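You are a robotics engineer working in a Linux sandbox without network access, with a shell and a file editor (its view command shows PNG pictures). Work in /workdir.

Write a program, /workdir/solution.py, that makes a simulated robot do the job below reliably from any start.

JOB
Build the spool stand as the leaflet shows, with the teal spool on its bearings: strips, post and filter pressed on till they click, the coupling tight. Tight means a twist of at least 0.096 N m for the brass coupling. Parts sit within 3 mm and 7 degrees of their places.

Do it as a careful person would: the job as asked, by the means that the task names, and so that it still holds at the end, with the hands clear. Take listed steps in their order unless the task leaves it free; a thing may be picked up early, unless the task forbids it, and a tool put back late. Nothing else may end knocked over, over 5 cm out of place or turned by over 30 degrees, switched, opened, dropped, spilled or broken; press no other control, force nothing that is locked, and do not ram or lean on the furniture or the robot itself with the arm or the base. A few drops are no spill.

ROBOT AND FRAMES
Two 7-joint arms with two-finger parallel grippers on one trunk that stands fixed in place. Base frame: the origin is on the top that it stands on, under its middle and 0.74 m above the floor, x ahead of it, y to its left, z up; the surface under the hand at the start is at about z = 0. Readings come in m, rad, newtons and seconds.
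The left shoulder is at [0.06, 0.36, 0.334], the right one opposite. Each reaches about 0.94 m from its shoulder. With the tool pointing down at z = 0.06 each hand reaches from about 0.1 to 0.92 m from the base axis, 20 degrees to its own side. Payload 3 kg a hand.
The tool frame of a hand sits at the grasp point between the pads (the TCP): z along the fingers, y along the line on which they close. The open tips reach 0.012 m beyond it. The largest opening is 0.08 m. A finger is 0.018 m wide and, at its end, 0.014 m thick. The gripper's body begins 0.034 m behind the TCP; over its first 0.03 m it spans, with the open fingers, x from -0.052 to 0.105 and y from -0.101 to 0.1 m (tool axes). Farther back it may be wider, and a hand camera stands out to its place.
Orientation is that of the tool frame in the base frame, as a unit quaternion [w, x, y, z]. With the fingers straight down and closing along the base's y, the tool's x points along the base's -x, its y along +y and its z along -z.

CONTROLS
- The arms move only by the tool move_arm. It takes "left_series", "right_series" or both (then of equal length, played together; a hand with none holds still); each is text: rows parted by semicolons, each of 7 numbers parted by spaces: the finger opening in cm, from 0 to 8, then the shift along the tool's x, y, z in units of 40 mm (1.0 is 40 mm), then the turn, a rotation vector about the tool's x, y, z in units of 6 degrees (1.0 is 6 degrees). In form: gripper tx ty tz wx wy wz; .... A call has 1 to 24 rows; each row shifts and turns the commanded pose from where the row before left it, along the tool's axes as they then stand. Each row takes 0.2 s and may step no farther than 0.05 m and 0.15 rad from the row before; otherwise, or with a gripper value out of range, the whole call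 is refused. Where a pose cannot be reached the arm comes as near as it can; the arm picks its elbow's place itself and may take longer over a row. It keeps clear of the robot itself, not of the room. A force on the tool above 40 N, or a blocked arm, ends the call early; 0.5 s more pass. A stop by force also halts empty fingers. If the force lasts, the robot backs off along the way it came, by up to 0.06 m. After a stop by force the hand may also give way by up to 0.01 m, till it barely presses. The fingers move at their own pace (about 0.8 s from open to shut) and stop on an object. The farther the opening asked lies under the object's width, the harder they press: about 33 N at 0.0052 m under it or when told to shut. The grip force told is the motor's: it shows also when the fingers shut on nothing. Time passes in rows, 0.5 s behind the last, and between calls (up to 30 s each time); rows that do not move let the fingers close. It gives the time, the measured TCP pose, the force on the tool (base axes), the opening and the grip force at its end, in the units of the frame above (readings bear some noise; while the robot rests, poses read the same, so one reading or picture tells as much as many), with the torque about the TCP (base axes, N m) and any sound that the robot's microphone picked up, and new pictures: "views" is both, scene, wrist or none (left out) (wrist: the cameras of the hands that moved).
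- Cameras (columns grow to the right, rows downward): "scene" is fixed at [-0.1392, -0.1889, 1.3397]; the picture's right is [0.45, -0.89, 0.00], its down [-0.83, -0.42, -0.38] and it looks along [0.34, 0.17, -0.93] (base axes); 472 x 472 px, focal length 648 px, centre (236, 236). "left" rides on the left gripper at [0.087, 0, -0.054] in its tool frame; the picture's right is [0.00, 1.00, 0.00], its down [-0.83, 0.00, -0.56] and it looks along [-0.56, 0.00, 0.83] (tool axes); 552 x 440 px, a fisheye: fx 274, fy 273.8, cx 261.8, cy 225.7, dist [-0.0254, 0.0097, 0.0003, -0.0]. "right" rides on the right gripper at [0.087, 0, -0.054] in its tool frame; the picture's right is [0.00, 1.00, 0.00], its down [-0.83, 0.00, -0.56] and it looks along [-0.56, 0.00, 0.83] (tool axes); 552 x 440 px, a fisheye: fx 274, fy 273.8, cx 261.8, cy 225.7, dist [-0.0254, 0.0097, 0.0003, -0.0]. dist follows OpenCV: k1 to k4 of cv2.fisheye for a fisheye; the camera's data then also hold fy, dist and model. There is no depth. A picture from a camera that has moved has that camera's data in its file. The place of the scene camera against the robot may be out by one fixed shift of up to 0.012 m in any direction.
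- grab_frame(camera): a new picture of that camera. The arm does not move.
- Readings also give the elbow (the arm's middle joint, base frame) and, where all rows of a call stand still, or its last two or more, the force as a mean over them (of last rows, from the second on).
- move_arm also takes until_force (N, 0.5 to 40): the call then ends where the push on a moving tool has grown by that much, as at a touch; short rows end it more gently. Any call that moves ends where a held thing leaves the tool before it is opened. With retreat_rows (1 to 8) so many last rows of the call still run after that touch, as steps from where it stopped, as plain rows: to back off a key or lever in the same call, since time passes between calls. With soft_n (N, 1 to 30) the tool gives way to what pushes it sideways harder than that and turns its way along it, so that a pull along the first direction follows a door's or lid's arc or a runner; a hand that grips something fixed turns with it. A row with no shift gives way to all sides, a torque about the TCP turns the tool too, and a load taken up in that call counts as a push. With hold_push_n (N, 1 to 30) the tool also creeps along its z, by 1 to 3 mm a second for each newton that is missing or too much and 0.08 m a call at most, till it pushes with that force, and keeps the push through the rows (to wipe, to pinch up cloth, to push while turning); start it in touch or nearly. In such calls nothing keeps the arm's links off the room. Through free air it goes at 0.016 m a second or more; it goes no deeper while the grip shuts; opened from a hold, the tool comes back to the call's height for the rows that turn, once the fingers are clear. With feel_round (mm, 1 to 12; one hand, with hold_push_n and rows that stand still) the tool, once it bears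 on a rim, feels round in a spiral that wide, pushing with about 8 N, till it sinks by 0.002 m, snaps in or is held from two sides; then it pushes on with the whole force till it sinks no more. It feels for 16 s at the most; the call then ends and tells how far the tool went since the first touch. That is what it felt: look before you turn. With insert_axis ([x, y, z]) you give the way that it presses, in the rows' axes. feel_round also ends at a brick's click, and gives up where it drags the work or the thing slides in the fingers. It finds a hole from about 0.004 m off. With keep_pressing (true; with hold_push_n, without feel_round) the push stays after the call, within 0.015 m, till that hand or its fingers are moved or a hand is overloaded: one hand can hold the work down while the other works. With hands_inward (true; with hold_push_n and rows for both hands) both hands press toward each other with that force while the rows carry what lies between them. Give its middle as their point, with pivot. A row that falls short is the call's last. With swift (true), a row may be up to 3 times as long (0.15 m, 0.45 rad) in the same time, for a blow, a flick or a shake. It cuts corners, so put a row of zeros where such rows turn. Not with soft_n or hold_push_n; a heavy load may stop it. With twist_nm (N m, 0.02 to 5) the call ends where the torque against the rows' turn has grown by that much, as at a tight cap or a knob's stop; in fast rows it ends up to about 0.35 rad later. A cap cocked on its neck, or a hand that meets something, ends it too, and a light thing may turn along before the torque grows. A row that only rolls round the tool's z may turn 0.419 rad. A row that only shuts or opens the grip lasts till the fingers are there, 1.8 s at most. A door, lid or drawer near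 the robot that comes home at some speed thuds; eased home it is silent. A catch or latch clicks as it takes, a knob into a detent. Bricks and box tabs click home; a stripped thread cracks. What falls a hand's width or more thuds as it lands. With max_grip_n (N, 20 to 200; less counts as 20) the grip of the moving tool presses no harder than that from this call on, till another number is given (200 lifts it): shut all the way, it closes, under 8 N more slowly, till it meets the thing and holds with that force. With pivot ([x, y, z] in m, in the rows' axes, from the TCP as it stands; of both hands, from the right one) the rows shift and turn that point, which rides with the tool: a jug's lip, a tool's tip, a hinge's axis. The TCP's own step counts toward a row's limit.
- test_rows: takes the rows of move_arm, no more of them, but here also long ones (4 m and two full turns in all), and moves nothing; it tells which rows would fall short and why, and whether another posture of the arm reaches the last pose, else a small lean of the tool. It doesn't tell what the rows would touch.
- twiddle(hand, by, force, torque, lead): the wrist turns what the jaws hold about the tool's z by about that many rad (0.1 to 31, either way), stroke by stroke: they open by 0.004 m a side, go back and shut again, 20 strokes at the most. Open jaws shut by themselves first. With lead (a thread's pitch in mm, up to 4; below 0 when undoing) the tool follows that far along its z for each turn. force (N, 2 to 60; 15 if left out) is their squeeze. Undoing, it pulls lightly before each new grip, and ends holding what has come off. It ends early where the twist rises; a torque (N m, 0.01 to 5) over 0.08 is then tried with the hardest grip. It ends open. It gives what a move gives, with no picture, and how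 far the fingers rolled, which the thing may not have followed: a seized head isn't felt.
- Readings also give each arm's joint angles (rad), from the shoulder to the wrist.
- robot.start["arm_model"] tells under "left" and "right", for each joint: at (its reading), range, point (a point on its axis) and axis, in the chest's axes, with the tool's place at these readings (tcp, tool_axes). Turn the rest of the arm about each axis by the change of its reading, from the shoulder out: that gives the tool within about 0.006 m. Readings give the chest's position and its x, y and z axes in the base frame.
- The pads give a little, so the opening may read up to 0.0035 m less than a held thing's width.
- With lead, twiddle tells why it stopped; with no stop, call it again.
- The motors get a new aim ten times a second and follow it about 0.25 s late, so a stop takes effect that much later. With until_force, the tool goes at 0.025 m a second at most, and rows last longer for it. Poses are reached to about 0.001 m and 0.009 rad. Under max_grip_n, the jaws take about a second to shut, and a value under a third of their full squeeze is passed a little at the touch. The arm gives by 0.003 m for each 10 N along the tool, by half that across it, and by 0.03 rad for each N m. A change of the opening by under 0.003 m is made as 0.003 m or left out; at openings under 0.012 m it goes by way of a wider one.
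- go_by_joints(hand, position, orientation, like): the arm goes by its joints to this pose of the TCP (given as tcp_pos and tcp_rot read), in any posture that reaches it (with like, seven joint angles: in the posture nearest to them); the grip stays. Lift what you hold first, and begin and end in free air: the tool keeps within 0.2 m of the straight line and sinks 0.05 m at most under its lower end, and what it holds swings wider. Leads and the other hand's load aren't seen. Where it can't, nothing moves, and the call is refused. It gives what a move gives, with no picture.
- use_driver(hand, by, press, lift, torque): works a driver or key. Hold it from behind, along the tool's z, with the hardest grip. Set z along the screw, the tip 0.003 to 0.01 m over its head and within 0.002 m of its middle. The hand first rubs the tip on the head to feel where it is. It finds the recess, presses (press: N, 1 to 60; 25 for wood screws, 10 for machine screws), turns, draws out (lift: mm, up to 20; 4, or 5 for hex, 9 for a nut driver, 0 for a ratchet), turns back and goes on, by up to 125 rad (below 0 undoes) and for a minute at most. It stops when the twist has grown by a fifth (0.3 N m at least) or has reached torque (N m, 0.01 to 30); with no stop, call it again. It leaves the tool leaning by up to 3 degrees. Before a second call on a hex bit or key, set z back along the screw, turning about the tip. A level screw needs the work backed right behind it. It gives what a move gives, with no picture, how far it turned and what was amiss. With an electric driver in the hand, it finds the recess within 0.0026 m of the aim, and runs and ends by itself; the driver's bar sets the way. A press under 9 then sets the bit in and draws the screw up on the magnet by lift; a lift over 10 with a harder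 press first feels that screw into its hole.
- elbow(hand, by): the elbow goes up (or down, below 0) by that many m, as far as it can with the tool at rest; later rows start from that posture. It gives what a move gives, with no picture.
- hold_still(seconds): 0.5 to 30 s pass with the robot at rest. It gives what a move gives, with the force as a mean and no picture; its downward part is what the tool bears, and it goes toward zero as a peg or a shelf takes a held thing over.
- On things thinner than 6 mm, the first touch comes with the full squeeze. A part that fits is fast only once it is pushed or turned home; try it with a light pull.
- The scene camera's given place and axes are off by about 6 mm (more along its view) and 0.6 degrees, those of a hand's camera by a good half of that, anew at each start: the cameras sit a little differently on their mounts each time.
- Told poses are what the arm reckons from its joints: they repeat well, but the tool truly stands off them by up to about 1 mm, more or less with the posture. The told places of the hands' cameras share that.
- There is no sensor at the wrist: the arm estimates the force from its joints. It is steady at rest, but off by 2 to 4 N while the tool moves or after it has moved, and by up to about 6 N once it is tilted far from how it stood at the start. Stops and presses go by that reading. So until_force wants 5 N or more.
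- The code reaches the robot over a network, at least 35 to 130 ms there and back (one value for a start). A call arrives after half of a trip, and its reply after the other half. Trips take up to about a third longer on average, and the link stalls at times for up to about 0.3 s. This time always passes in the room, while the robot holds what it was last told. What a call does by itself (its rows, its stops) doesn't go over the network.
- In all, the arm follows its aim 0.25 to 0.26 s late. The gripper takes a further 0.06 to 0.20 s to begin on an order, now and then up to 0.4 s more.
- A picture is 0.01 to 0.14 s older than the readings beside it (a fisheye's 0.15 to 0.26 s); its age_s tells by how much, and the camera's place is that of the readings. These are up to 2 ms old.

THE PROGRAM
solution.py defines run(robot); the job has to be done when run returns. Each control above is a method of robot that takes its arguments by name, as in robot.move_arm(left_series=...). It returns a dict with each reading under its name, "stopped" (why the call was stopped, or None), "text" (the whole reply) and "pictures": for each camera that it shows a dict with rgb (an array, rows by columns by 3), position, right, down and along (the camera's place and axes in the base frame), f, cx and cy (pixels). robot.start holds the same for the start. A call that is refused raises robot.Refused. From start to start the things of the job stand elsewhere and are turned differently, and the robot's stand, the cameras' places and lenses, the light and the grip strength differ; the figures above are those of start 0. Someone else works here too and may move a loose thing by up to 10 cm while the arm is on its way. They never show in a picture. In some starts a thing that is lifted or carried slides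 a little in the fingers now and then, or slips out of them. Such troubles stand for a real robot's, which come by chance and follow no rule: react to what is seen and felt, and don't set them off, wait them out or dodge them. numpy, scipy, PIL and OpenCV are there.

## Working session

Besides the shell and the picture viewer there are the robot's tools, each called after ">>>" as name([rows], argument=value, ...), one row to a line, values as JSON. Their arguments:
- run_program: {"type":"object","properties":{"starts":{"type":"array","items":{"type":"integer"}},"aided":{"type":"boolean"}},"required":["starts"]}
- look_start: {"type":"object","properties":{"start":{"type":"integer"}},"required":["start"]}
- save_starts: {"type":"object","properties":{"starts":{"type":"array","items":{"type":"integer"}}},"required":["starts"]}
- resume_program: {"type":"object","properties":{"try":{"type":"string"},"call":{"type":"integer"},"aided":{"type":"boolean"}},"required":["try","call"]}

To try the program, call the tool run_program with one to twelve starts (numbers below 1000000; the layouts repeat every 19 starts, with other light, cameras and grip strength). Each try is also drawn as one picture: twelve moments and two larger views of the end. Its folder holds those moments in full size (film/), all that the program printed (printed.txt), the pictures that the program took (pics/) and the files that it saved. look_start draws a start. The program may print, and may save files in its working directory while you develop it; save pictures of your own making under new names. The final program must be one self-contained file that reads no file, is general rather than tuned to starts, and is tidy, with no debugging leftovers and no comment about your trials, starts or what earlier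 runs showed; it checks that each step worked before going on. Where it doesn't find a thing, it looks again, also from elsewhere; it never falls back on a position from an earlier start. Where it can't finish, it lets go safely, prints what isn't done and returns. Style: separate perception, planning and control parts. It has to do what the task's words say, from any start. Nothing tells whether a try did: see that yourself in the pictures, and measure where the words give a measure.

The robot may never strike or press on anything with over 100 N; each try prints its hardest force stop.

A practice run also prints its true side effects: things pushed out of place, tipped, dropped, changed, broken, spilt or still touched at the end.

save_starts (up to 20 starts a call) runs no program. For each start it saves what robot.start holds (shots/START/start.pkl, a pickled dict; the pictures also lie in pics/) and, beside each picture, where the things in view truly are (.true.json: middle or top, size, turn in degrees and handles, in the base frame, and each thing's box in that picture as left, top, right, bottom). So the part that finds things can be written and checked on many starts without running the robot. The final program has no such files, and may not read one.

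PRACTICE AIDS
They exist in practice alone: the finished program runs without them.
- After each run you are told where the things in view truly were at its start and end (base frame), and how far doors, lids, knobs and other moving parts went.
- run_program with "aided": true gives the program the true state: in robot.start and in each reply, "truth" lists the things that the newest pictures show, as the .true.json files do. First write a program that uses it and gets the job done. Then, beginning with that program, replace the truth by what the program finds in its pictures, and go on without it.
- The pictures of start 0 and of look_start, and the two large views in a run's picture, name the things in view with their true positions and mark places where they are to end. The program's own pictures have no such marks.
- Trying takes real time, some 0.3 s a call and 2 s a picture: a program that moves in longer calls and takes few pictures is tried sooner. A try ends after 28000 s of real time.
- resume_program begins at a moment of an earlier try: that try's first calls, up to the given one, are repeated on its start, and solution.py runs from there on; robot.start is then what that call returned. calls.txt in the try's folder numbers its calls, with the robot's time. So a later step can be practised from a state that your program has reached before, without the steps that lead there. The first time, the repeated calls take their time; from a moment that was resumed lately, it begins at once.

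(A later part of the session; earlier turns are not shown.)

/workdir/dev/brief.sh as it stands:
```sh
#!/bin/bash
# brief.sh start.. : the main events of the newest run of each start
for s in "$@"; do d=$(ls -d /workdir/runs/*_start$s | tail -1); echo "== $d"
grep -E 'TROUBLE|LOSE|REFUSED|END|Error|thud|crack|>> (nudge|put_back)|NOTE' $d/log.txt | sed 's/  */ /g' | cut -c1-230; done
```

```bash
cd /workdir && dev/brief.sh 34 35 37 19 && cat dev/src/65_crew.py dev/src/68_survey.py dev/src/70_skills.py
```

```text
== /workdir/runs/077_start34
[57] TROUBLE the right hand is shut and empty @ check_grip:2096<play:2113<line:2119<leave:2145<pick_up:2389
[57] LOSE frame [ 0.435 -0.092 0.038]
[787] TROUBLE the post is not where it should be @ sight:2263<come_down:2374<pick_up:2385
[807] LOSE post [0.237 0.303 0.01 ]
[1193] END 12 971s
== /workdir/runs/077_start35
[506] TROUBLE the bearing is not where it should be @ sight:2263<sight:2646<find_pin:2747<fit_bearing:2726<do_step:2902
[1158] END 12 935s
== /workdir/runs/077_start37
[1075] END 12 904s
== /workdir/runs/077_start19
[1113] END 12 961s
# ======================================================================================
# Control: both arms in the cell
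# ======================================================================================

# Spreads of a part between the pads: just gripped, measured, and after it has slid.
GRIPPED = (2, 0.4, 2, 1.5, 4, 1.5)
HELD = (0.5, 0.2, 0.5, 1, 1.5, 1)
SLIPPED = (6, 1, 6, 2, 15, 6)


class Crew:
    """Both arms and their cameras, with what is known of the cell."""

    def __init__(self, robot):
        self.link = Link(robot)
        self.arms = {side: Arm(self.link, side) for side in SIDES}
        self.kinematics = {side: arm.kinematics for side, arm in self.arms.items()}
        self.homes = {side: arm.joints for side, arm in self.arms.items()}
        self.rng = np.random.default_rng(0)
        self.waiting_postures = {side: waiting_postures(self.kinematics[side], self.rng) for side in SIDES}
        self.troubles = 0       # how often the task at hand has failed
        self.forget()

    def forget(self):
        self.lenses = {side: Guess(LENS, (5, 0.6)) for side in SIDES}
        self.cell = Cell({side: arm.pose for side, arm in self.arms.items()})

    def note_troubles(self, troubles):
        """The more often a task has failed, the more readily it is tried in other ways."""
        self.troubles = troubles
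        for side, kinematics in self.kinematics.items():
            kinematics.whim, kinematics.taste = 0.7 * troubles, self.rng.normal(size=7)
            kinematics.shunned = kinematics.shunned + [self.arms[side].pose] if troubles > 1 else []

    def tools(self, trusted=None):
        """Where the hands are told to be; a fit leaves the trusted one there and takes all else from it."""
        return {side: Guess(arm.pose, (0, 0) if side == trusted else (1.2, 0.15) if trusted else (0.4, 0.08))
                for side, arm in self.arms.items()}

    def look(self, *sides, trusted=None):
        """New views from these hands, taken once the arms have come to rest."""
        self.link.call("hold_still", seconds=0.5)
        tools, openings = self.tools(trusted), {side: arm.opening for side, arm in self.arms.items()}
        return [View(self.link.call("grab_frame", camera=side)["pictures"][side], side, self.lenses[side], tools, openings)
                for side in sides]

    def clearance(self, side, opening=None):
        """The clearance of an arm as if the other were not there. A hand with a load keeps low over the open table."""
        cell, opening, part = self.cell, opening or self.arms[side].opening, self.cell.held_by(side)
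        if not part:
            return Clearance(self.kinematics[side], opening, cell.obstacles())
        air = cell.open_air + np.array([[-0.02], [0.02]]) * self.troubles
        return Clearance(self.kinematics[side], opening, cell.obstacles(), part.shape.boxes.moved(part.place.pose), air)

    def route(self):
        """An empty route that starts where the arms are."""
        joints = {side: arm.joints for side, arm in self.arms.items()}
        return Route({side: self.clearance(side) for side in SIDES}, joints, self.waiting_postures, self.rng)

    def go(self, route):
        if not route:
            raise Trouble("the arms find no free way")
        for side, postures, straight in route.moves:
            if straight:
                self.arms[side].reach(self.kinematics[side].tool(postures[-1]), step=0.03)
            else:
                self.arms[side].swing(postures)

    def travel(self, side, line):
        """Brings an arm to the start of a line."""
        self.go(self.route().to(side, line.first, then=line.postures))

    def go_and_look(self, side, target, distances, slants, penalty):
        """Takes a camera to where it has the target in sight; tells whether there is such a place."""
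        postures = plan_looks(self.clearance(side), viewpoints(target, distances, slants), penalty, self.arms[side].joints)
        route = first_of(self.route().to(side, posture) for posture in itertools.islice(postures, 0, 15, 3))
        if route:
            self.go(route)
        return bool(route)

    def sight(self, sides, parts, trusted):
        """Takes pictures and corrects the places of the parts by them; those that lie or are held have to be there."""
        views = self.look(*sides, trusted=trusted)
        loose = {part: SLIPPED if part.carrier else np.maximum(NUDGED, part.spread) for part in parts if not isinstance(part.carrier, Part)}
        edges = track(views, parts, self.cell.parts, loose)
        for part in loose:
            part.doubt(*HELD if part.carrier else part.spread)
            if agreement(edges, part) < (0.3 * in_sight(edges, part) if part.carrier else 0.4):
                raise Trouble(f"the {part.name} is not where it should be")
        return views


# ======================================================================================
# Control: looking round
# ======================================================================================

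def survey(crew):
    """Pictures of the whole table from above, two with each hand; after a trouble, from other places."""
    def overhead(side, y):
        x, z, tilt = (0.4, 0.32, 30 * DEG) + crew.rng.uniform(-1, 1, 3) * (0.04, 0.025, 6 * DEG) * min(crew.troubles, 1)
        crew.arms[side].reach(shift(x, y, z) @ DOWN @ turn(y=tilt), step=0.04)
        return crew.look(side)[0]

    left, right = max(0.33, crew.arms["left"].pose[1, 3]), crew.arms["right"].pose[1, 3]
    views = [overhead("right", right - 0.03), overhead("left", max(left - 0.22, right + 0.27)), overhead("left", left)]
    return views + [overhead("right", min(right + 0.18, left - 0.3))]


def look_from_round(crew, side, target, distances, rounds):
    """Views of the target by one hand, one for each round's slants, from directions that differ."""
    views = []
    for slants in rounds:
        def penalty(tool):
            return 8 * tool[2, 3] + sum(3 * max(0, 1.6 - apart(tool, view.tools[side].pose)[1]) for view in views)

        if crew.go_and_look(side, target, distances, slants, penalty):
            views += crew.look(side)
    return views


def calibrate(crew, views):
    """Finds how each camera sits on its hand, by looking at the base from several sides; gives all views."""
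    cell = crew.cell
    for side in SIDES:
        views = views + look_from_round(crew, side, cell.base.middle(), (0.15, 0.2, 0.27), ((5, 20), (35, 45), (25, 40)))
    fit(views, [cell.base], cell.parts, (20, 14, 8, 4))
    if agreement(fit(views, cell.lying("base", "frame", "strip"), cell.parts), cell.base) < 0.7:
        raise Trouble("the pictures of the base do not agree")
    for lens in crew.lenses.values():
        lens.prior, lens.spread = lens.pose, lens.spread * 1e-4
    return views


def take_stock(crew):
    """Finds the room's walls and the parts of the kit."""
    first = crew.look(*SIDES)
    views = survey(crew)
    furnish(crew.cell, views, first)
    for name in ("frame", "strip"):
        find_loose(crew.cell, KINDS[name], views)
    views = calibrate(crew, views)
    for name in ("post", "bearing", "filter", "coupling"):
        find_loose(crew.cell, KINDS[name], views)
    if crew.cell.missing():
        review(crew)


def start_over(crew):
    for side in SIDES:
        crew.go(crew.route().to(side, crew.homes[side]))
    crew.forget()


def look_at(crew, place):
    """Views of a place on the table from several sides, by an empty hand if one gets there."""
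    cell = crew.cell
    distances = (0.33, 0.38) if KINDS["spool"] in cell.missing() else (0.18, 0.23, 0.28, 0.34)
    rounds = [(5, 20, 35)] + ([(45, 35)] * 3 if KINDS["bearing"] in cell.missing() else [(25, 40)] * 2)     # a bearing may be on its rim
    for side in sorted(SIDES, key=lambda side: (bool(cell.held_by(side)), -place[1] * crew.kinematics[side].shoulder[1])):
        views = look_from_round(crew, side, place, distances, rounds)
        if views:
            break
    return views


def review(crew):
    """Looks again at the base and wherever something went amiss, and goes on over the table while a part is missing."""
    cell, seen = crew.cell, []
    cell.hints.insert(0, cell.base.middle())
    rows = np.arange(cell.left_edge - 0.14, cell.open_air[0, 1] - 0.25, -0.22)
    grid = sorted((np.array([x, y, 0]) for x in (0.4, 0.17, 0.62) for y in rows), key=lambda spot: -np.linalg.norm(spot - cell.hints[-1]))
    while cell.hints or grid and cell.missing():
        place = (cell.hints or grid).pop()
        if all(np.linalg.norm((place - other)[:2]) > 0.07 for other in seen):
            seen.append(place)
            revise(cell, look_at(crew, place), place)


# ======================================================================================
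# Control: picking up, handing over and moving things on the table
# ======================================================================================

def grip(arm, part, grasp):
    """Shuts the fingers on the part and checks its width."""
    arm.set_grip(0)
    if not grasp.width - 5 * MM < arm.opening < max(grasp.width + 2 * MM, grasp.opening - 6 * MM):
        raise Trouble(f"the {arm.side} hand shut to {arm.opening / MM:.1f} mm on the {part.name}")


def come_down(crew, part, pick):
    """Brings the open fingers round the part, led by the hand's camera; gives the arm."""
    arm, grasp = crew.arms[pick.side], pick.grasp
    part.hand_to(None, part.pose() @ pick.symmetry, *part.spread)
    crew.cell.hints = [part.middle()]
    arm.set_grip(grasp.opening)
    crew.travel(pick.side, pick.line)
    for height in (PICK_HEIGHT, 0.025):
        arm.way_out = [shift(z=PICK_HEIGHT) @ part.pose() @ grasp.pose]
        arm.reach(shift(z=height) @ part.pose() @ grasp.pose)
        views = crew.sight([pick.side], [part], pick.side)
        if part.name in ("strip", "post", "coupling", "filter") and height == PICK_HEIGHT and turn_round(views, part, crew.cell.parts):
            raise Trouble(f"the {part.name} lies the other way round")
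        goal = part.pose() @ grasp.pose
        if pick.line.clearance.of_hand(np.array([shift(z=0.025) @ goal, goal])).min() < -2.5 * MM:
            raise Trouble(f"the {part.name} has come too near to something else")
    arm.reach(shift(z=0.025) @ goal, goal, step=0.005, until_force=10)
    return arm


def pick_up(crew, part, pick):
    arm = come_down(crew, part, pick)
    grip(arm, part, pick.grasp)
    part.grasp, part.origin, part.spread = pick.grasp.settled, (pick, part.pose()), LYING
    part.hand_to(pick.side, inverse(part.grasp.pose), *GRIPPED)
    arm.leave()
    crew.sight([pick.side], [part], pick.side)


def lay(crew, part, poses):
    """Lays a part that is held as it was picked up on the table, at the first of the poses that the hand gets to."""
    arm = crew.arms[part.carrier]
    for pose in poses:
        line = plan_put_down(crew.cell, crew.kinematics, arm.side, part, part.grasp, pose)
        if line:
            break
    else:
        raise Trouble(f"there is no room to put the {part.name} down")
    goal = pose @ part.grasp.pose
    crew.travel(arm.side, line)
    arm.way_out = [shift(z=PICK_HEIGHT) @ goal]
    arm.reach(shift(z=0.02) @ goal)
    arm.line(goal, step=0.004, until_force=6)
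    arm.set_grip(part.grasp.opening)
    part.hand_to(None, pose, *LYING)
    crew.cell.hints = [part.middle()]
    arm.leave()
    crew.sight([arm.side], [part], arm.side)


def slide(crew, part, pick, goal):
    """Moves a part over the table: gripped, or else under the pressure of the finger tips."""
    arm, grasp = come_down(crew, part, pick), pick.grasp
    if grasp.width:
        grip(arm, part, grasp)
    pressure = shift(z=0 if grasp.width else -2.5 * MM)
    goal = shift(z=part.pose()[2, 3] - goal[2, 3]) @ goal @ pick.symmetry
    arm.line(pressure @ arm.aim, pressure @ goal @ grasp.pose, step=0.006)
    part.hand_to(None, inverse(pressure) @ arm.aim @ inverse(grasp.pose), *LYING)
    arm.set_grip(grasp.opening)
    arm.way_out = [shift(z=PICK_HEIGHT) @ arm.aim]
    arm.leave()
    crew.sight([pick.side], [part], pick.side)


def nudge(crew, part):
    """Draws a part that cannot be gripped to a freer place, and looks how it has come to lie there."""
    plan = plan_nudge(crew.cell, crew.kinematics, part)
    if not plan:
        raise Trouble(f"no hand can get at the {part.name}")
    side, line, touch, way = plan
    arm = crew.arms[side]
    arm.set_grip(NUDGE_OPENING)
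    crew.travel(side, line)
    arm.way_out = [arm.aim]
    arm.reach(way_onto(touch)[1])
    arm.line(shift(z=-0.01) @ touch, step=0.003, until_force=6)
    arm.advance(way, step=0.004, hold_push_n=7, insert_axis=(-touch[2, :3]).tolist())
    arm.way_out = way_onto(arm.aim)[1::-1]
    arm.leave()
    crew.cell.lose(part, part.middle() + way)
    review(crew)


def move_aside(crew, part, shifting):
    """Brings a part elsewhere as planned; without a plan, nudges it."""
    if not shifting:
        return nudge(crew, part)
    _, pick, pose = shifting
    if pick.grasp in HANDLING[part.name].slides:
        return slide(crew, part, pick, pose)
    pick_up(crew, part, pick)
    lay(crew, part, [pose @ pick.symmetry])


def hand_over(crew, part, grasp):
    """Passes a part to the other hand, which takes it with that grasp."""
    giver, taker = crew.arms[part.carrier], crew.arms[OTHER[part.carrier]]
    taker.set_grip(grasp.opening)
    crew.go(first_of(plan_handover(crew.cell, crew.route(), part, grasp) for _ in range(3)))
    taker.way_out = [taker.aim]
    for distance in (HANDOVER_RUN, 0.028):
        taker.reach(part.pose(crew.tools()) @ grasp.pose @ shift(z=-distance))
        views = crew.sight(SIDES, [part.doubt(*GRIPPED)], taker.side)
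        if not room_between(part.grasp, grasp, inverse(part.place.pose), slack=1.5 * MM):
            raise Trouble(f"the {part.name} has slid too far for the other hand")
    goal = part.pose(views[0].tools) @ grasp.pose
    taker.reach(goal @ shift(z=-0.028), goal, step=0.005, until_force=10)
    grip(taker, part, grasp)
    opening, part.grasp = part.grasp.opening + 4 * MM, grasp
    part.hand_to(taker.side, inverse(grasp.pose), *GRIPPED)
    giver.way_out, taker.way_out = [giver.aim @ shift(z=-HANDOVER_RUN)], []
    giver.set_grip(opening)
    giver.leave()
    crew.sight(SIDES, [part], taker.side)


def put_back(crew, part):
    """Lays a part where it was taken from, or else on a free place near by."""
    cell, (pick, origin) = crew.cell, part.origin
    if part.carrier != pick.side:
        hand_over(crew, part, pick.grasp.settled)
    vacant = all(part.shape.boxes.moved(origin).gaps(other.boxes()).min() > 2 * MM for other in cell.standing())
    elsewhere = free_places(cell, part, pose_of(origin[:3, :3]), middle=origin[:2, 3])
    lay(crew, part, itertools.chain([origin] * vacant, itertools.islice(elsewhere, 200)))


def empty_hands(crew):
    if crew.cell.carried():
        put_back(crew, crew.cell.carried())


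def place_base(crew):
    """If both arms cannot work well at the base where it lies, slides it to where they can."""
    cell = crew.cell
    plan = plan_drag(cell, crew.kinematics)
    if plan and cell.carried():
        empty_hands(crew)
        plan = plan_drag(cell, crew.kinematics)
    if plan:
        pick, goal, in_the_way = plan
        for part in in_the_way:
            shifting = plan_shifting(cell, crew.kinematics, part, lambda pose: 0, swept(BASE, cell.base.pose(), goal))
            if not shifting:
                raise Trouble(f"the {part.name} is in the base's way")
            move_aside(crew, part, shifting)
        slide(crew, cell.base, pick, goal)
        if apart(cell.base.pose(), goal)[0] > 12 * MM:
            raise Trouble("the base has not come to its place")
    cell.workplace = cell.base.pose()


def free_small_parts(crew):
    """Moves those of the last parts that the hands could no longer get at once the stand has grown beside them."""
    cell, kinematics = crew.cell, crew.kinematics
    for model, seat in stages(cell, cell.base.pose()):
        for _ in range(3 * (seat.name in ("post", "coupling", "filter"))):
            def cost_at(pose):
                return 0 if any(all_picks(model, kinematics, part, pose)) else np.inf

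            part = next(iter(cell.lying(seat.name)), None)
            if not part or not cost_at(part.pose()):
                break
            empty_hands(crew)
            move_aside(crew, part, plan_shifting(cell, kinematics, part, cost_at))


def make_room(crew, seat):
    """No hand gets to the seat: moves aside what lies in the way, or else has the base placed anew."""
    for part, shifting in plan_clearings(crew.cell, crew.kinematics, seat):
        if shifting or part.middle()[2] > BASE_TOP * MM or crew.troubles:
            return move_aside(crew, part, shifting)
    crew.cell.workplace = None
    raise Trouble(f"there is no way to the {seat.name}'s place")


def take(crew, seat):
    """Picks up a part for the seat; if none lies well for that, brings one to a better place."""
    cell, kinematics, parts = crew.cell, crew.kinematics, crew.cell.lying(seat.name)
    if not parts:
        raise Trouble(f"no {seat.name} is to be found")
    fittings = all_fittings(cell, kinematics, seat)
    if not fittings:
        return make_room(crew, seat)
    plans = [(cost, pick, part) for part in parts for cost, pick, _ in plan_transfers(cell, kinematics, part, fittings)]
    cost, pick, part = min(plans, key=lambda plan: plan[0], default=(np.inf, None, None))
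    for other in parts if cost > AWKWARD else ():
        def cost_at(pose):
            return min([plan[0] for plan in plan_transfers(cell, kinematics, other, fittings, pose)], default=np.inf)

        shifting = plan_shifting(cell, kinematics, other, cost_at)
        if shifting and shifting[0] + 1 < cost:
            return move_aside(crew, other, shifting)
    if pick and not (part.spread is LEANING and crew.troubles % 3 == 2):
        return pick_up(crew, part, pick)
    part = part or parts[crew.troubles % len(parts)]
    if part in cell.stands:
        raise Trouble(f"no hand can get at the {seat.name}")
    nudge(crew, part)


def fetch(crew, seat):
    """Gets a part for the seat into a hand that can fit it; gives the part and the fitting."""
    cell, handling = crew.cell, HANDLING[seat.name]
    for _ in range(10):
        part = cell.carried()
        if not part:
            take(crew, seat)
            if cell.next_step() != seat.step or seat.step in cell.fitted or seat.carrier not in cell.parts:
                raise Trouble("the stand has changed")
            continue
        tool = inverse(part.place.pose)
        if part.grasp in handling.holds and np.all(np.less(apart(tool, part.grasp.pose), (5 * MM, 15 * DEG))):
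            for fitting in plan_fittings(cell, crew.kinematics, seat, part.carrier, [part.grasp], part):
                return part, fitting
        rooms = {hold: room_between(part.grasp, hold, tool) for hold in handling.holds if part.grasp in handling.picks}
        fittings = plan_fittings(cell, crew.kinematics, seat, OTHER[part.carrier], [hold for hold in rooms if rooms[hold]])
        if fittings:
            hand_over(crew, part, min(fittings, key=lambda way: way.cost + tightness(rooms[way.hold])).hold)
        else:
            put_back(crew, part)
    raise Trouble(f"no hand gets a good hold on the {seat.name}")
```

```bash
cd /workdir && cat dev/src/75_fitting.py dev/src/80_task.py
```

```text
# ======================================================================================
# Control: fitting the parts
# ======================================================================================

THREAD_PITCH = 1.25 * MM
THREAD_LENGTH = 4.6 * MM        # how far above its seat the coupling rests before it is turned
SEATING_TORQUE, TIGHTENING_TORQUE = 0.12, 0.16      # N m; the job asks for 0.096 at least
PIN_AIMS = [(0, 0.2), (0, 0.8), (0.7, 0.3), (-0.7, 0.3), (0, -0.5), (0, 0.2)]       # where a bearing is tried, off its pin's axis
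STRIP_AIMS = [0, 0, 1.5, -1.5]  # where a strip is tried, along its frame
PRESSED_WIDTH = 27.8 * MM       # a frame with its strip pressed home is thinner than this


class Job:
    """The fitting of one part by one hand, with the other watching or helping. Offsets from the seat are in mm."""

    def __init__(self, crew, part, seat, fitting):
        self.crew, self.cell, self.part, self.seat, self.fitting = crew, crew.cell, part, seat, fitting
        self.arm, self.helper = crew.arms[fitting.side], crew.arms[OTHER[fitting.side]]
        self.cameras, self.grasp = [fitting.side], fitting.hold.pose
        self.clicks, self.first_try = crew.link.clicks, self.holds_part

    @property
    def holds_part(self):
        return self.part.carrier in SIDES

    @property
    def clicked(self):
        return self.crew.link.clicks > self.clicks

    def tool(self, x=0.0, y=0.0, z=0.0):
        """The tool's pose with the part at that offset."""
        return self.seat.at(np.array([x, y, z]) * MM) @ self.fitting.spin @ self.grasp

    def left_to_go(self):
        """How far the part still is from its seat, along the way in, in mm."""
        return (self.arm.pose - self.tool())[:3, 3] @ self.seat.carrier.pose()[:3, 2] / MM

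    def bring(self):
        """Takes the hand to the start of its way to the seat, and the other hand to where it is to help or to watch."""
        crew, planned = self.crew, self.seat.at()
        if self.fitting.helping:
            self.helper.set_grip(self.fitting.pinch[1].opening)
            route = plan_standby(crew.route(), self.fitting)
        else:
            route = plan_watch(self.cell, crew.route(), self.fitting, self.seat)
        if route or self.fitting.helping:
            crew.go(route)
            self.cameras = SIDES
        else:
            crew.travel(self.arm.side, self.fitting.line)
        self.sight(touched=True)
        if apart(planned, self.seat.at())[0] > 12 * MM:
            raise Trouble("the base has been moved")

    def sight(self, touched=False, carried=True):
        """Corrects the places of the base, of what is fast on it and, if it has been carried, of the held part; gives the views."""
        base = self.cell.base.doubt(*LYING if touched else RESTING)
        held = [self.part] * (self.holds_part and carried)
        views = self.crew.sight(self.cameras, [base, *self.cell.landmarks(), *held], self.arm.side)
        self.grasp = inverse(self.part.place.pose) if held else self.grasp
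        return views

    def bring_helper(self):
        """Takes the other hand on to the start of its way to the frame that it is to pinch."""
        self.crew.go(first_of(plan_help(self.crew.route(), self.fitting) for _ in range(3)))
        self.helper.way_out = [self.helper.aim]

    def pinch(self, frame_pose, views):
        """The other hand takes the frame at that pose gently; the views tell how the hands stand to each other."""
        _, pinch = self.fitting.pinch
        goal = self.helper.pose @ inverse(views[0].tools[self.helper.side].pose) @ frame_pose @ pinch.pose
        self.helper.way_out = [goal @ shift(z=-PINCH_RUN)]
        self.helper.reach(goal @ shift(z=-0.03))
        self.helper.reach(goal, step=0.004, until_force=8)
        self.helper.set_grip(0, 20)

    def set_on(self, clear, short):
        """Lowers the part from a height at which it is clear; it has to come that near to its seat before it meets anything."""
        if not self.holds_part:
            self.grip_again()
        for attempt in itertools.takewhile(lambda _: self.left_to_go() > short, itertools.count()):
            if attempt == 4:
                raise Trouble(f"the {self.part.name} does not go into its place")
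            self.arm.way_out = [self.tool(*self.seat.way[0] / MM)]
            self.arm.reach(self.tool(z=clear + 10), step=0.012)
            self.sight(touched=attempt > 0)
            self.arm.creep(self.tool(z=clear), (0, 0, -0.008))
            self.arm.line(self.tool(z=-4), step=0.002, until_force=6)
        self.settle()

    def settle(self):
        """From now on the part counts as sitting on its seat, and the hand leaves it upwards."""
        self.cell.seat(self.part, self.seat, UPRIGHT if self.part.name == "strip" else self.fitting.spin)
        self.arm.way_out = [shift(z=0.055) @ self.arm.aim]

    def seek(self, part):
        """Looks how a part sits; gives the agreement (None if it is hidden) and its offset from its seat."""
        return seek_on_seat(self.cell, [view.steadied() for view in self.sight(touched=True)], part)

    def grip_again(self):
        """Takes hold of a part that is on its seat already, or part of the way there."""
        goal = self.tool(z=max(self.seek(self.part)[1][2] / MM, 0))
        self.arm.way_out = [shift(z=0.05) @ goal]
        self.arm.reach(shift(z=0.03) @ goal)
        self.arm.reach(goal, step=0.004, until_force=8)
        grip(self.arm, self.part, self.fitting.hold)
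        del self.cell.fitted[self.seat.step]
        self.part.grasp = self.fitting.hold
        self.part.hand_to(self.arm.side, inverse(self.grasp), *GRIPPED)

    def check_click(self):
        """On a second try, the part may have clicked home in the first."""
        if self.first_try and not self.clicked:
            raise Trouble(f"the {self.part.name} has not clicked")

    def release(self):
        self.arm.set_grip(self.fitting.hold.opening)
        self.arm.leave()

    def verify(self, distance=2.5, angle=5):
        """Looks whether the part sits within so many mm and degrees of its seat. On a second try, it has been felt there."""
        score, off = self.seek(self.part)
        if score is not None and score < 0.3 and self.first_try:
            raise Trouble(f"the {self.part.name} is not to be seen on its seat")
        if score is not None and score > 0.4 and (np.linalg.norm(off[:3]) > distance * MM or np.linalg.norm(off[3:5]) > angle * DEG):
            raise Trouble(f"the {self.part.name} does not sit right")


def fit_loosely(job):
    """A frame goes into its slot, and the spool onto its bearings, by its own weight."""
    job.set_on(15, 3)
    job.release()
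    job.verify()


def fit_bearing(job):
    """Slides a bearing along its pin. If it is too low, it jams and pushes the base along; a frame gives way upwards."""
    if job.holds_part:
        find_pin(job)
    else:
        job.grip_again()
    for lift in (0.6, 1.0, 0.3, 1.4):
        job.arm.line(job.tool(0, lift, -1), step=0.002)
        job.sight(touched=True, carried=False)
        if job.left_to_go() < 1.8:
            break
    job.settle()
    job.release()
    job.verify()


def find_pin(job):
    """Brings a bearing onto the end of its pin. Had it missed, it would have pushed the base along."""
    arm = job.arm
    arm.reach(job.tool(0, 30, 19), step=0.012)
    job.sight()
    for x, y in PIN_AIMS:
        arm.way_out = [job.tool(0, 0, 22), job.tool(0, 50, 22)]
        arm.reach(job.tool(z=21), step=0.008)
        job.sight(touched=(x, y) != PIN_AIMS[0])
        outward, pin = job.seat.carrier.pose()[:3, 2], job.seat.at()[:3, 3]
        arm.creep(job.tool(x, y, 15.8), -0.005 * outward)
        arm.line(job.tool(x, y, 9), step=0.001)
        job.sight(touched=True, carried=False)
        if (pin - job.seat.at()[:3, 3]) @ outward < 2.7 * MM:
            return
    arm.way_out = [job.tool(0, 0, 22), job.tool(0, 50, 22)]
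    raise Trouble("the bearing does not go onto its pin")


def fit_strip(job):
    """One hand holds the strip slanted before the pins, the other presses its far end on; then the first presses its own."""
    upright = seat_of(job.cell, ("frame", job.seat.step[1]))
    if job.holds_part:
        press_far_end(job, upright)
    else:
        job.bring_helper()
        job.pinch(upright.at() @ shift(z=0.001), job.sight(touched=True))
    press_near_end(job, upright)


def press_far_end(job, upright):
    """Holds a strip before the pins while the other hand pinches its far end onto the frame, and lets go of it."""
    arm, helper, frame = job.arm, job.helper, job.seat.carrier
    arm.reach(job.tool(0, 20, 14), step=0.012)
    job.sight()
    arm.way_out = [job.tool(0, 0, 14), job.tool(0, 55, 14)]
    arm.reach(job.tool(z=12), step=0.012)
    job.bring_helper()
    for along in STRIP_AIMS:
        views = job.sight(touched=True)
        pressed = upright.at() @ righted(inverse(upright.pose) @ frame.place.pose)
        held = pressed @ shift(along * MM, 0, (RIB_TOP + 6.5) * MM) @ job.fitting.spin @ job.grasp
        arm.creep(held, -0.004 * pressed[:3, 2])
        job.pinch(pressed @ shift(z=0.004), views)
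        job.cell.base.place.pose = swung(upright, strip_end(job.fitting.hold)) @ job.cell.base.pose()
        if helper.opening < PRESSED_WIDTH + 1 * MM:
            break
        helper.set_grip(PINCH_OPENING)
        arm.advance(0.008 * pressed[:3, 2])
        helper.reach(*helper.way_out)
        job.part.doubt(*GRIPPED)
    else:
        raise Trouble("the strip does not go onto its pin")
    job.settle()
    arm.set_grip(0.013)
    arm.reach(shift(z=0.012) @ arm.aim, step=0.004)


def righted(leaning):
    """Where a frame that leans so against its seat will be once it is pressed upright."""
    tip = apply(leaning, (0, 0, PIN_TOP * MM))
    return shift(tip[0], tip[1] + 0.016 * (rotvec(leaning)[0] - 0.3 * DEG))


def swung(upright, end):
    """How the stand turns about the pin at this end of a frame while the other pin is drawn into the strip."""
    pin = apply(upright.at(), (end * PIN_X * MM, 0, PIN_TOP * MM))
    return shift(*pin) @ turn(z=end * 3.5 * DEG) @ shift(*-pin)


def press_near_end(job, upright):
    """While the other hand pinches one end of a strip, levels its other end with the frame and presses that on."""
    arm, helper = job.arm, job.helper

    def over(height, out):
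        return upright.at() @ over_strip(job.fitting.hold, height, out)

    for _ in range(3):
        job.sight()
        arm.reach(over(27, 15))
        arm.line(over(12, 15), step=0.002, until_force=6)
        arm.reach(over(22, 15), step=0.005)
        arm.set_grip(PINCH_OPENING)
        arm.reach(over(22, 17))
        arm.reach(over(-3, 17), step=0.004, until_force=8)
        arm.set_grip(0)
        if arm.opening < PRESSED_WIDTH:
            break
        arm.set_grip(PINCH_OPENING)
        arm.reach(over(27, 17), step=0.005)
        arm.set_grip(0.013)
    else:
        raise Trouble("the strip does not go onto its second pin")
    helper.set_grip(0)
    if helper.opening > PRESSED_WIDTH:
        raise Trouble("the strip is off its first pin")
    job.check_click()
    for hand in (helper, arm):
        hand.set_grip(0.036)
    arm.way_out = [over(45, 17)]
    for hand in (helper, arm):
        hand.leave()


def fit_by_pressing(job):
    """The post goes into its socket, and the filter onto the coupling, with a click."""
    job.set_on(12, 4.5)
    for force in (30, 38):
        if not job.clicked:
            job.arm.line(job.tool(z=-14), step=0.002, until_force=force)
    job.check_click()
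    job.release()
    job.verify(2.5 if job.clicked else 1.2)


def fit_coupling(job):
    """Screws the coupling onto the post's stud, flat by flat, while the other hand keeps the stand from turning."""
    arm, helper, (frame, _) = job.arm, job.helper, job.fitting.pinch
    job.bring_helper()
    job.pinch(frame.pose() @ shift(z=-1.5 * MM), job.sight())
    job.set_on(11, 6.5)
    arm.set_grip(job.fitting.hold.opening)
    job.grasp = job.fitting.hold.pose
    for stroke in range(36):
        arm.reach(job.tool(z=max(THREAD_LENGTH - stroke * STROKE / (2 * np.pi) * THREAD_PITCH, 0) / MM))
        if arm.twiddle(STROKE, SEATING_TORQUE, THREAD_PITCH):
            break
    else:
        raise Trouble("the coupling does not come tight")
    arm.twiddle(0.3, TIGHTENING_TORQUE, THREAD_PITCH)
    arm.way_out = [shift(z=0.045) @ arm.aim]
    arm.leave()
    helper.set_grip(0.036)
    helper.leave()
    job.verify(1.8)


FITTERS = {"frame": fit_loosely, "bearing": fit_bearing, "strip": fit_strip, "post": fit_by_pressing,
           "coupling": fit_coupling, "filter": fit_by_pressing, "spool": fit_loosely}


# ======================================================================================
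# Control: the job as a whole
# ======================================================================================

PATIENCE = 8            # how many troubles one step may have


def do_step(crew, step):
    cell = crew.cell
    seat = seat_of(cell, step)
    if cell.carried() and (cell.carried().name != seat.name or step in cell.fitted):
        put_back(crew, cell.carried())
    if step in cell.fitted:
        part = cell.fitted[step]
        fitting = min(all_fittings(cell, crew.kinematics, seat), key=lambda way: way.cost - 5 * (way.hold is part.grasp), default=None)
        if not fitting:
            raise Trouble(f"there is no way to the {seat.name}")
        crew.arms[fitting.side].set_grip(fitting.hold.opening)
    else:
        part, fitting = fetch(crew, seat)
    job = Job(crew, part, seat, fitting)
    job.bring()
    FITTERS[seat.name](job)
    cell.done.add(step)


def back_off(crew):
    """Forgets what has slipped out of a hand, opens the hands that carry nothing, and gets both out of close quarters."""
    for arm in crew.arms.values():
        part = crew.cell.held_by(arm.side)
        if part and arm.opening < part.grasp.width / 2:
            crew.cell.lose(part, arm.pose[:3, 3])
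        if arm.grip == 0 and not crew.cell.held_by(arm.side):
            arm.set_grip(arm.opening + 8 * MM)
    for arm in crew.arms.values():
        arm.leave()


def recover(crew):
    """Gets clear and looks how things stand. A part with which a step keeps failing is put back, to be taken afresh."""
    back_off(crew)
    review(crew)
    if crew.troubles % 3 == 0:
        empty_hands(crew)


def withdraw(crew):
    """Takes both hands well up and away from the work."""
    def route_for(sides):
        route = crew.route()
        for side in sides:
            route = route and route.retired(side, lambda posture: crew.kinematics[side].tool(posture)[2, 3] > 0.35)
        return route

    crew.go(first_of(map(route_for, itertools.permutations(SIDES))))


def persist(crew, task, recovery=recover):
    """Does a task; after a trouble, recovers and starts it anew."""
    for troubles in range(PATIENCE):
        crew.note_troubles(troubles)
        try:
            if troubles:
                recovery(crew)
            return task(crew)
        except Trouble as trouble:
            print(f"Trouble: {trouble}.")
    raise Trouble("there have been too many troubles")


def do_next_step(crew):
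    cell = crew.cell
    if cell.workplace is None or np.dot(apart(cell.workplace, cell.base.pose()), (1, 0.1)) > 0.025:
        place_base(crew)
        free_small_parts(crew)
    do_step(crew, cell.next_step())


def run(robot):
    crew = Crew(robot)
    try:
        persist(crew, take_stock, start_over)
        while crew.cell.next_step():
            persist(crew, do_next_step)
    except Trouble as trouble:
        print(f"Giving up: {trouble}. Not done:", ", ".join(step[0] for step in STEPS if step not in crew.cell.done))
    for task in (back_off, empty_hands, withdraw):
        with contextlib.suppress(Trouble):
            persist(crew, task, back_off)
```

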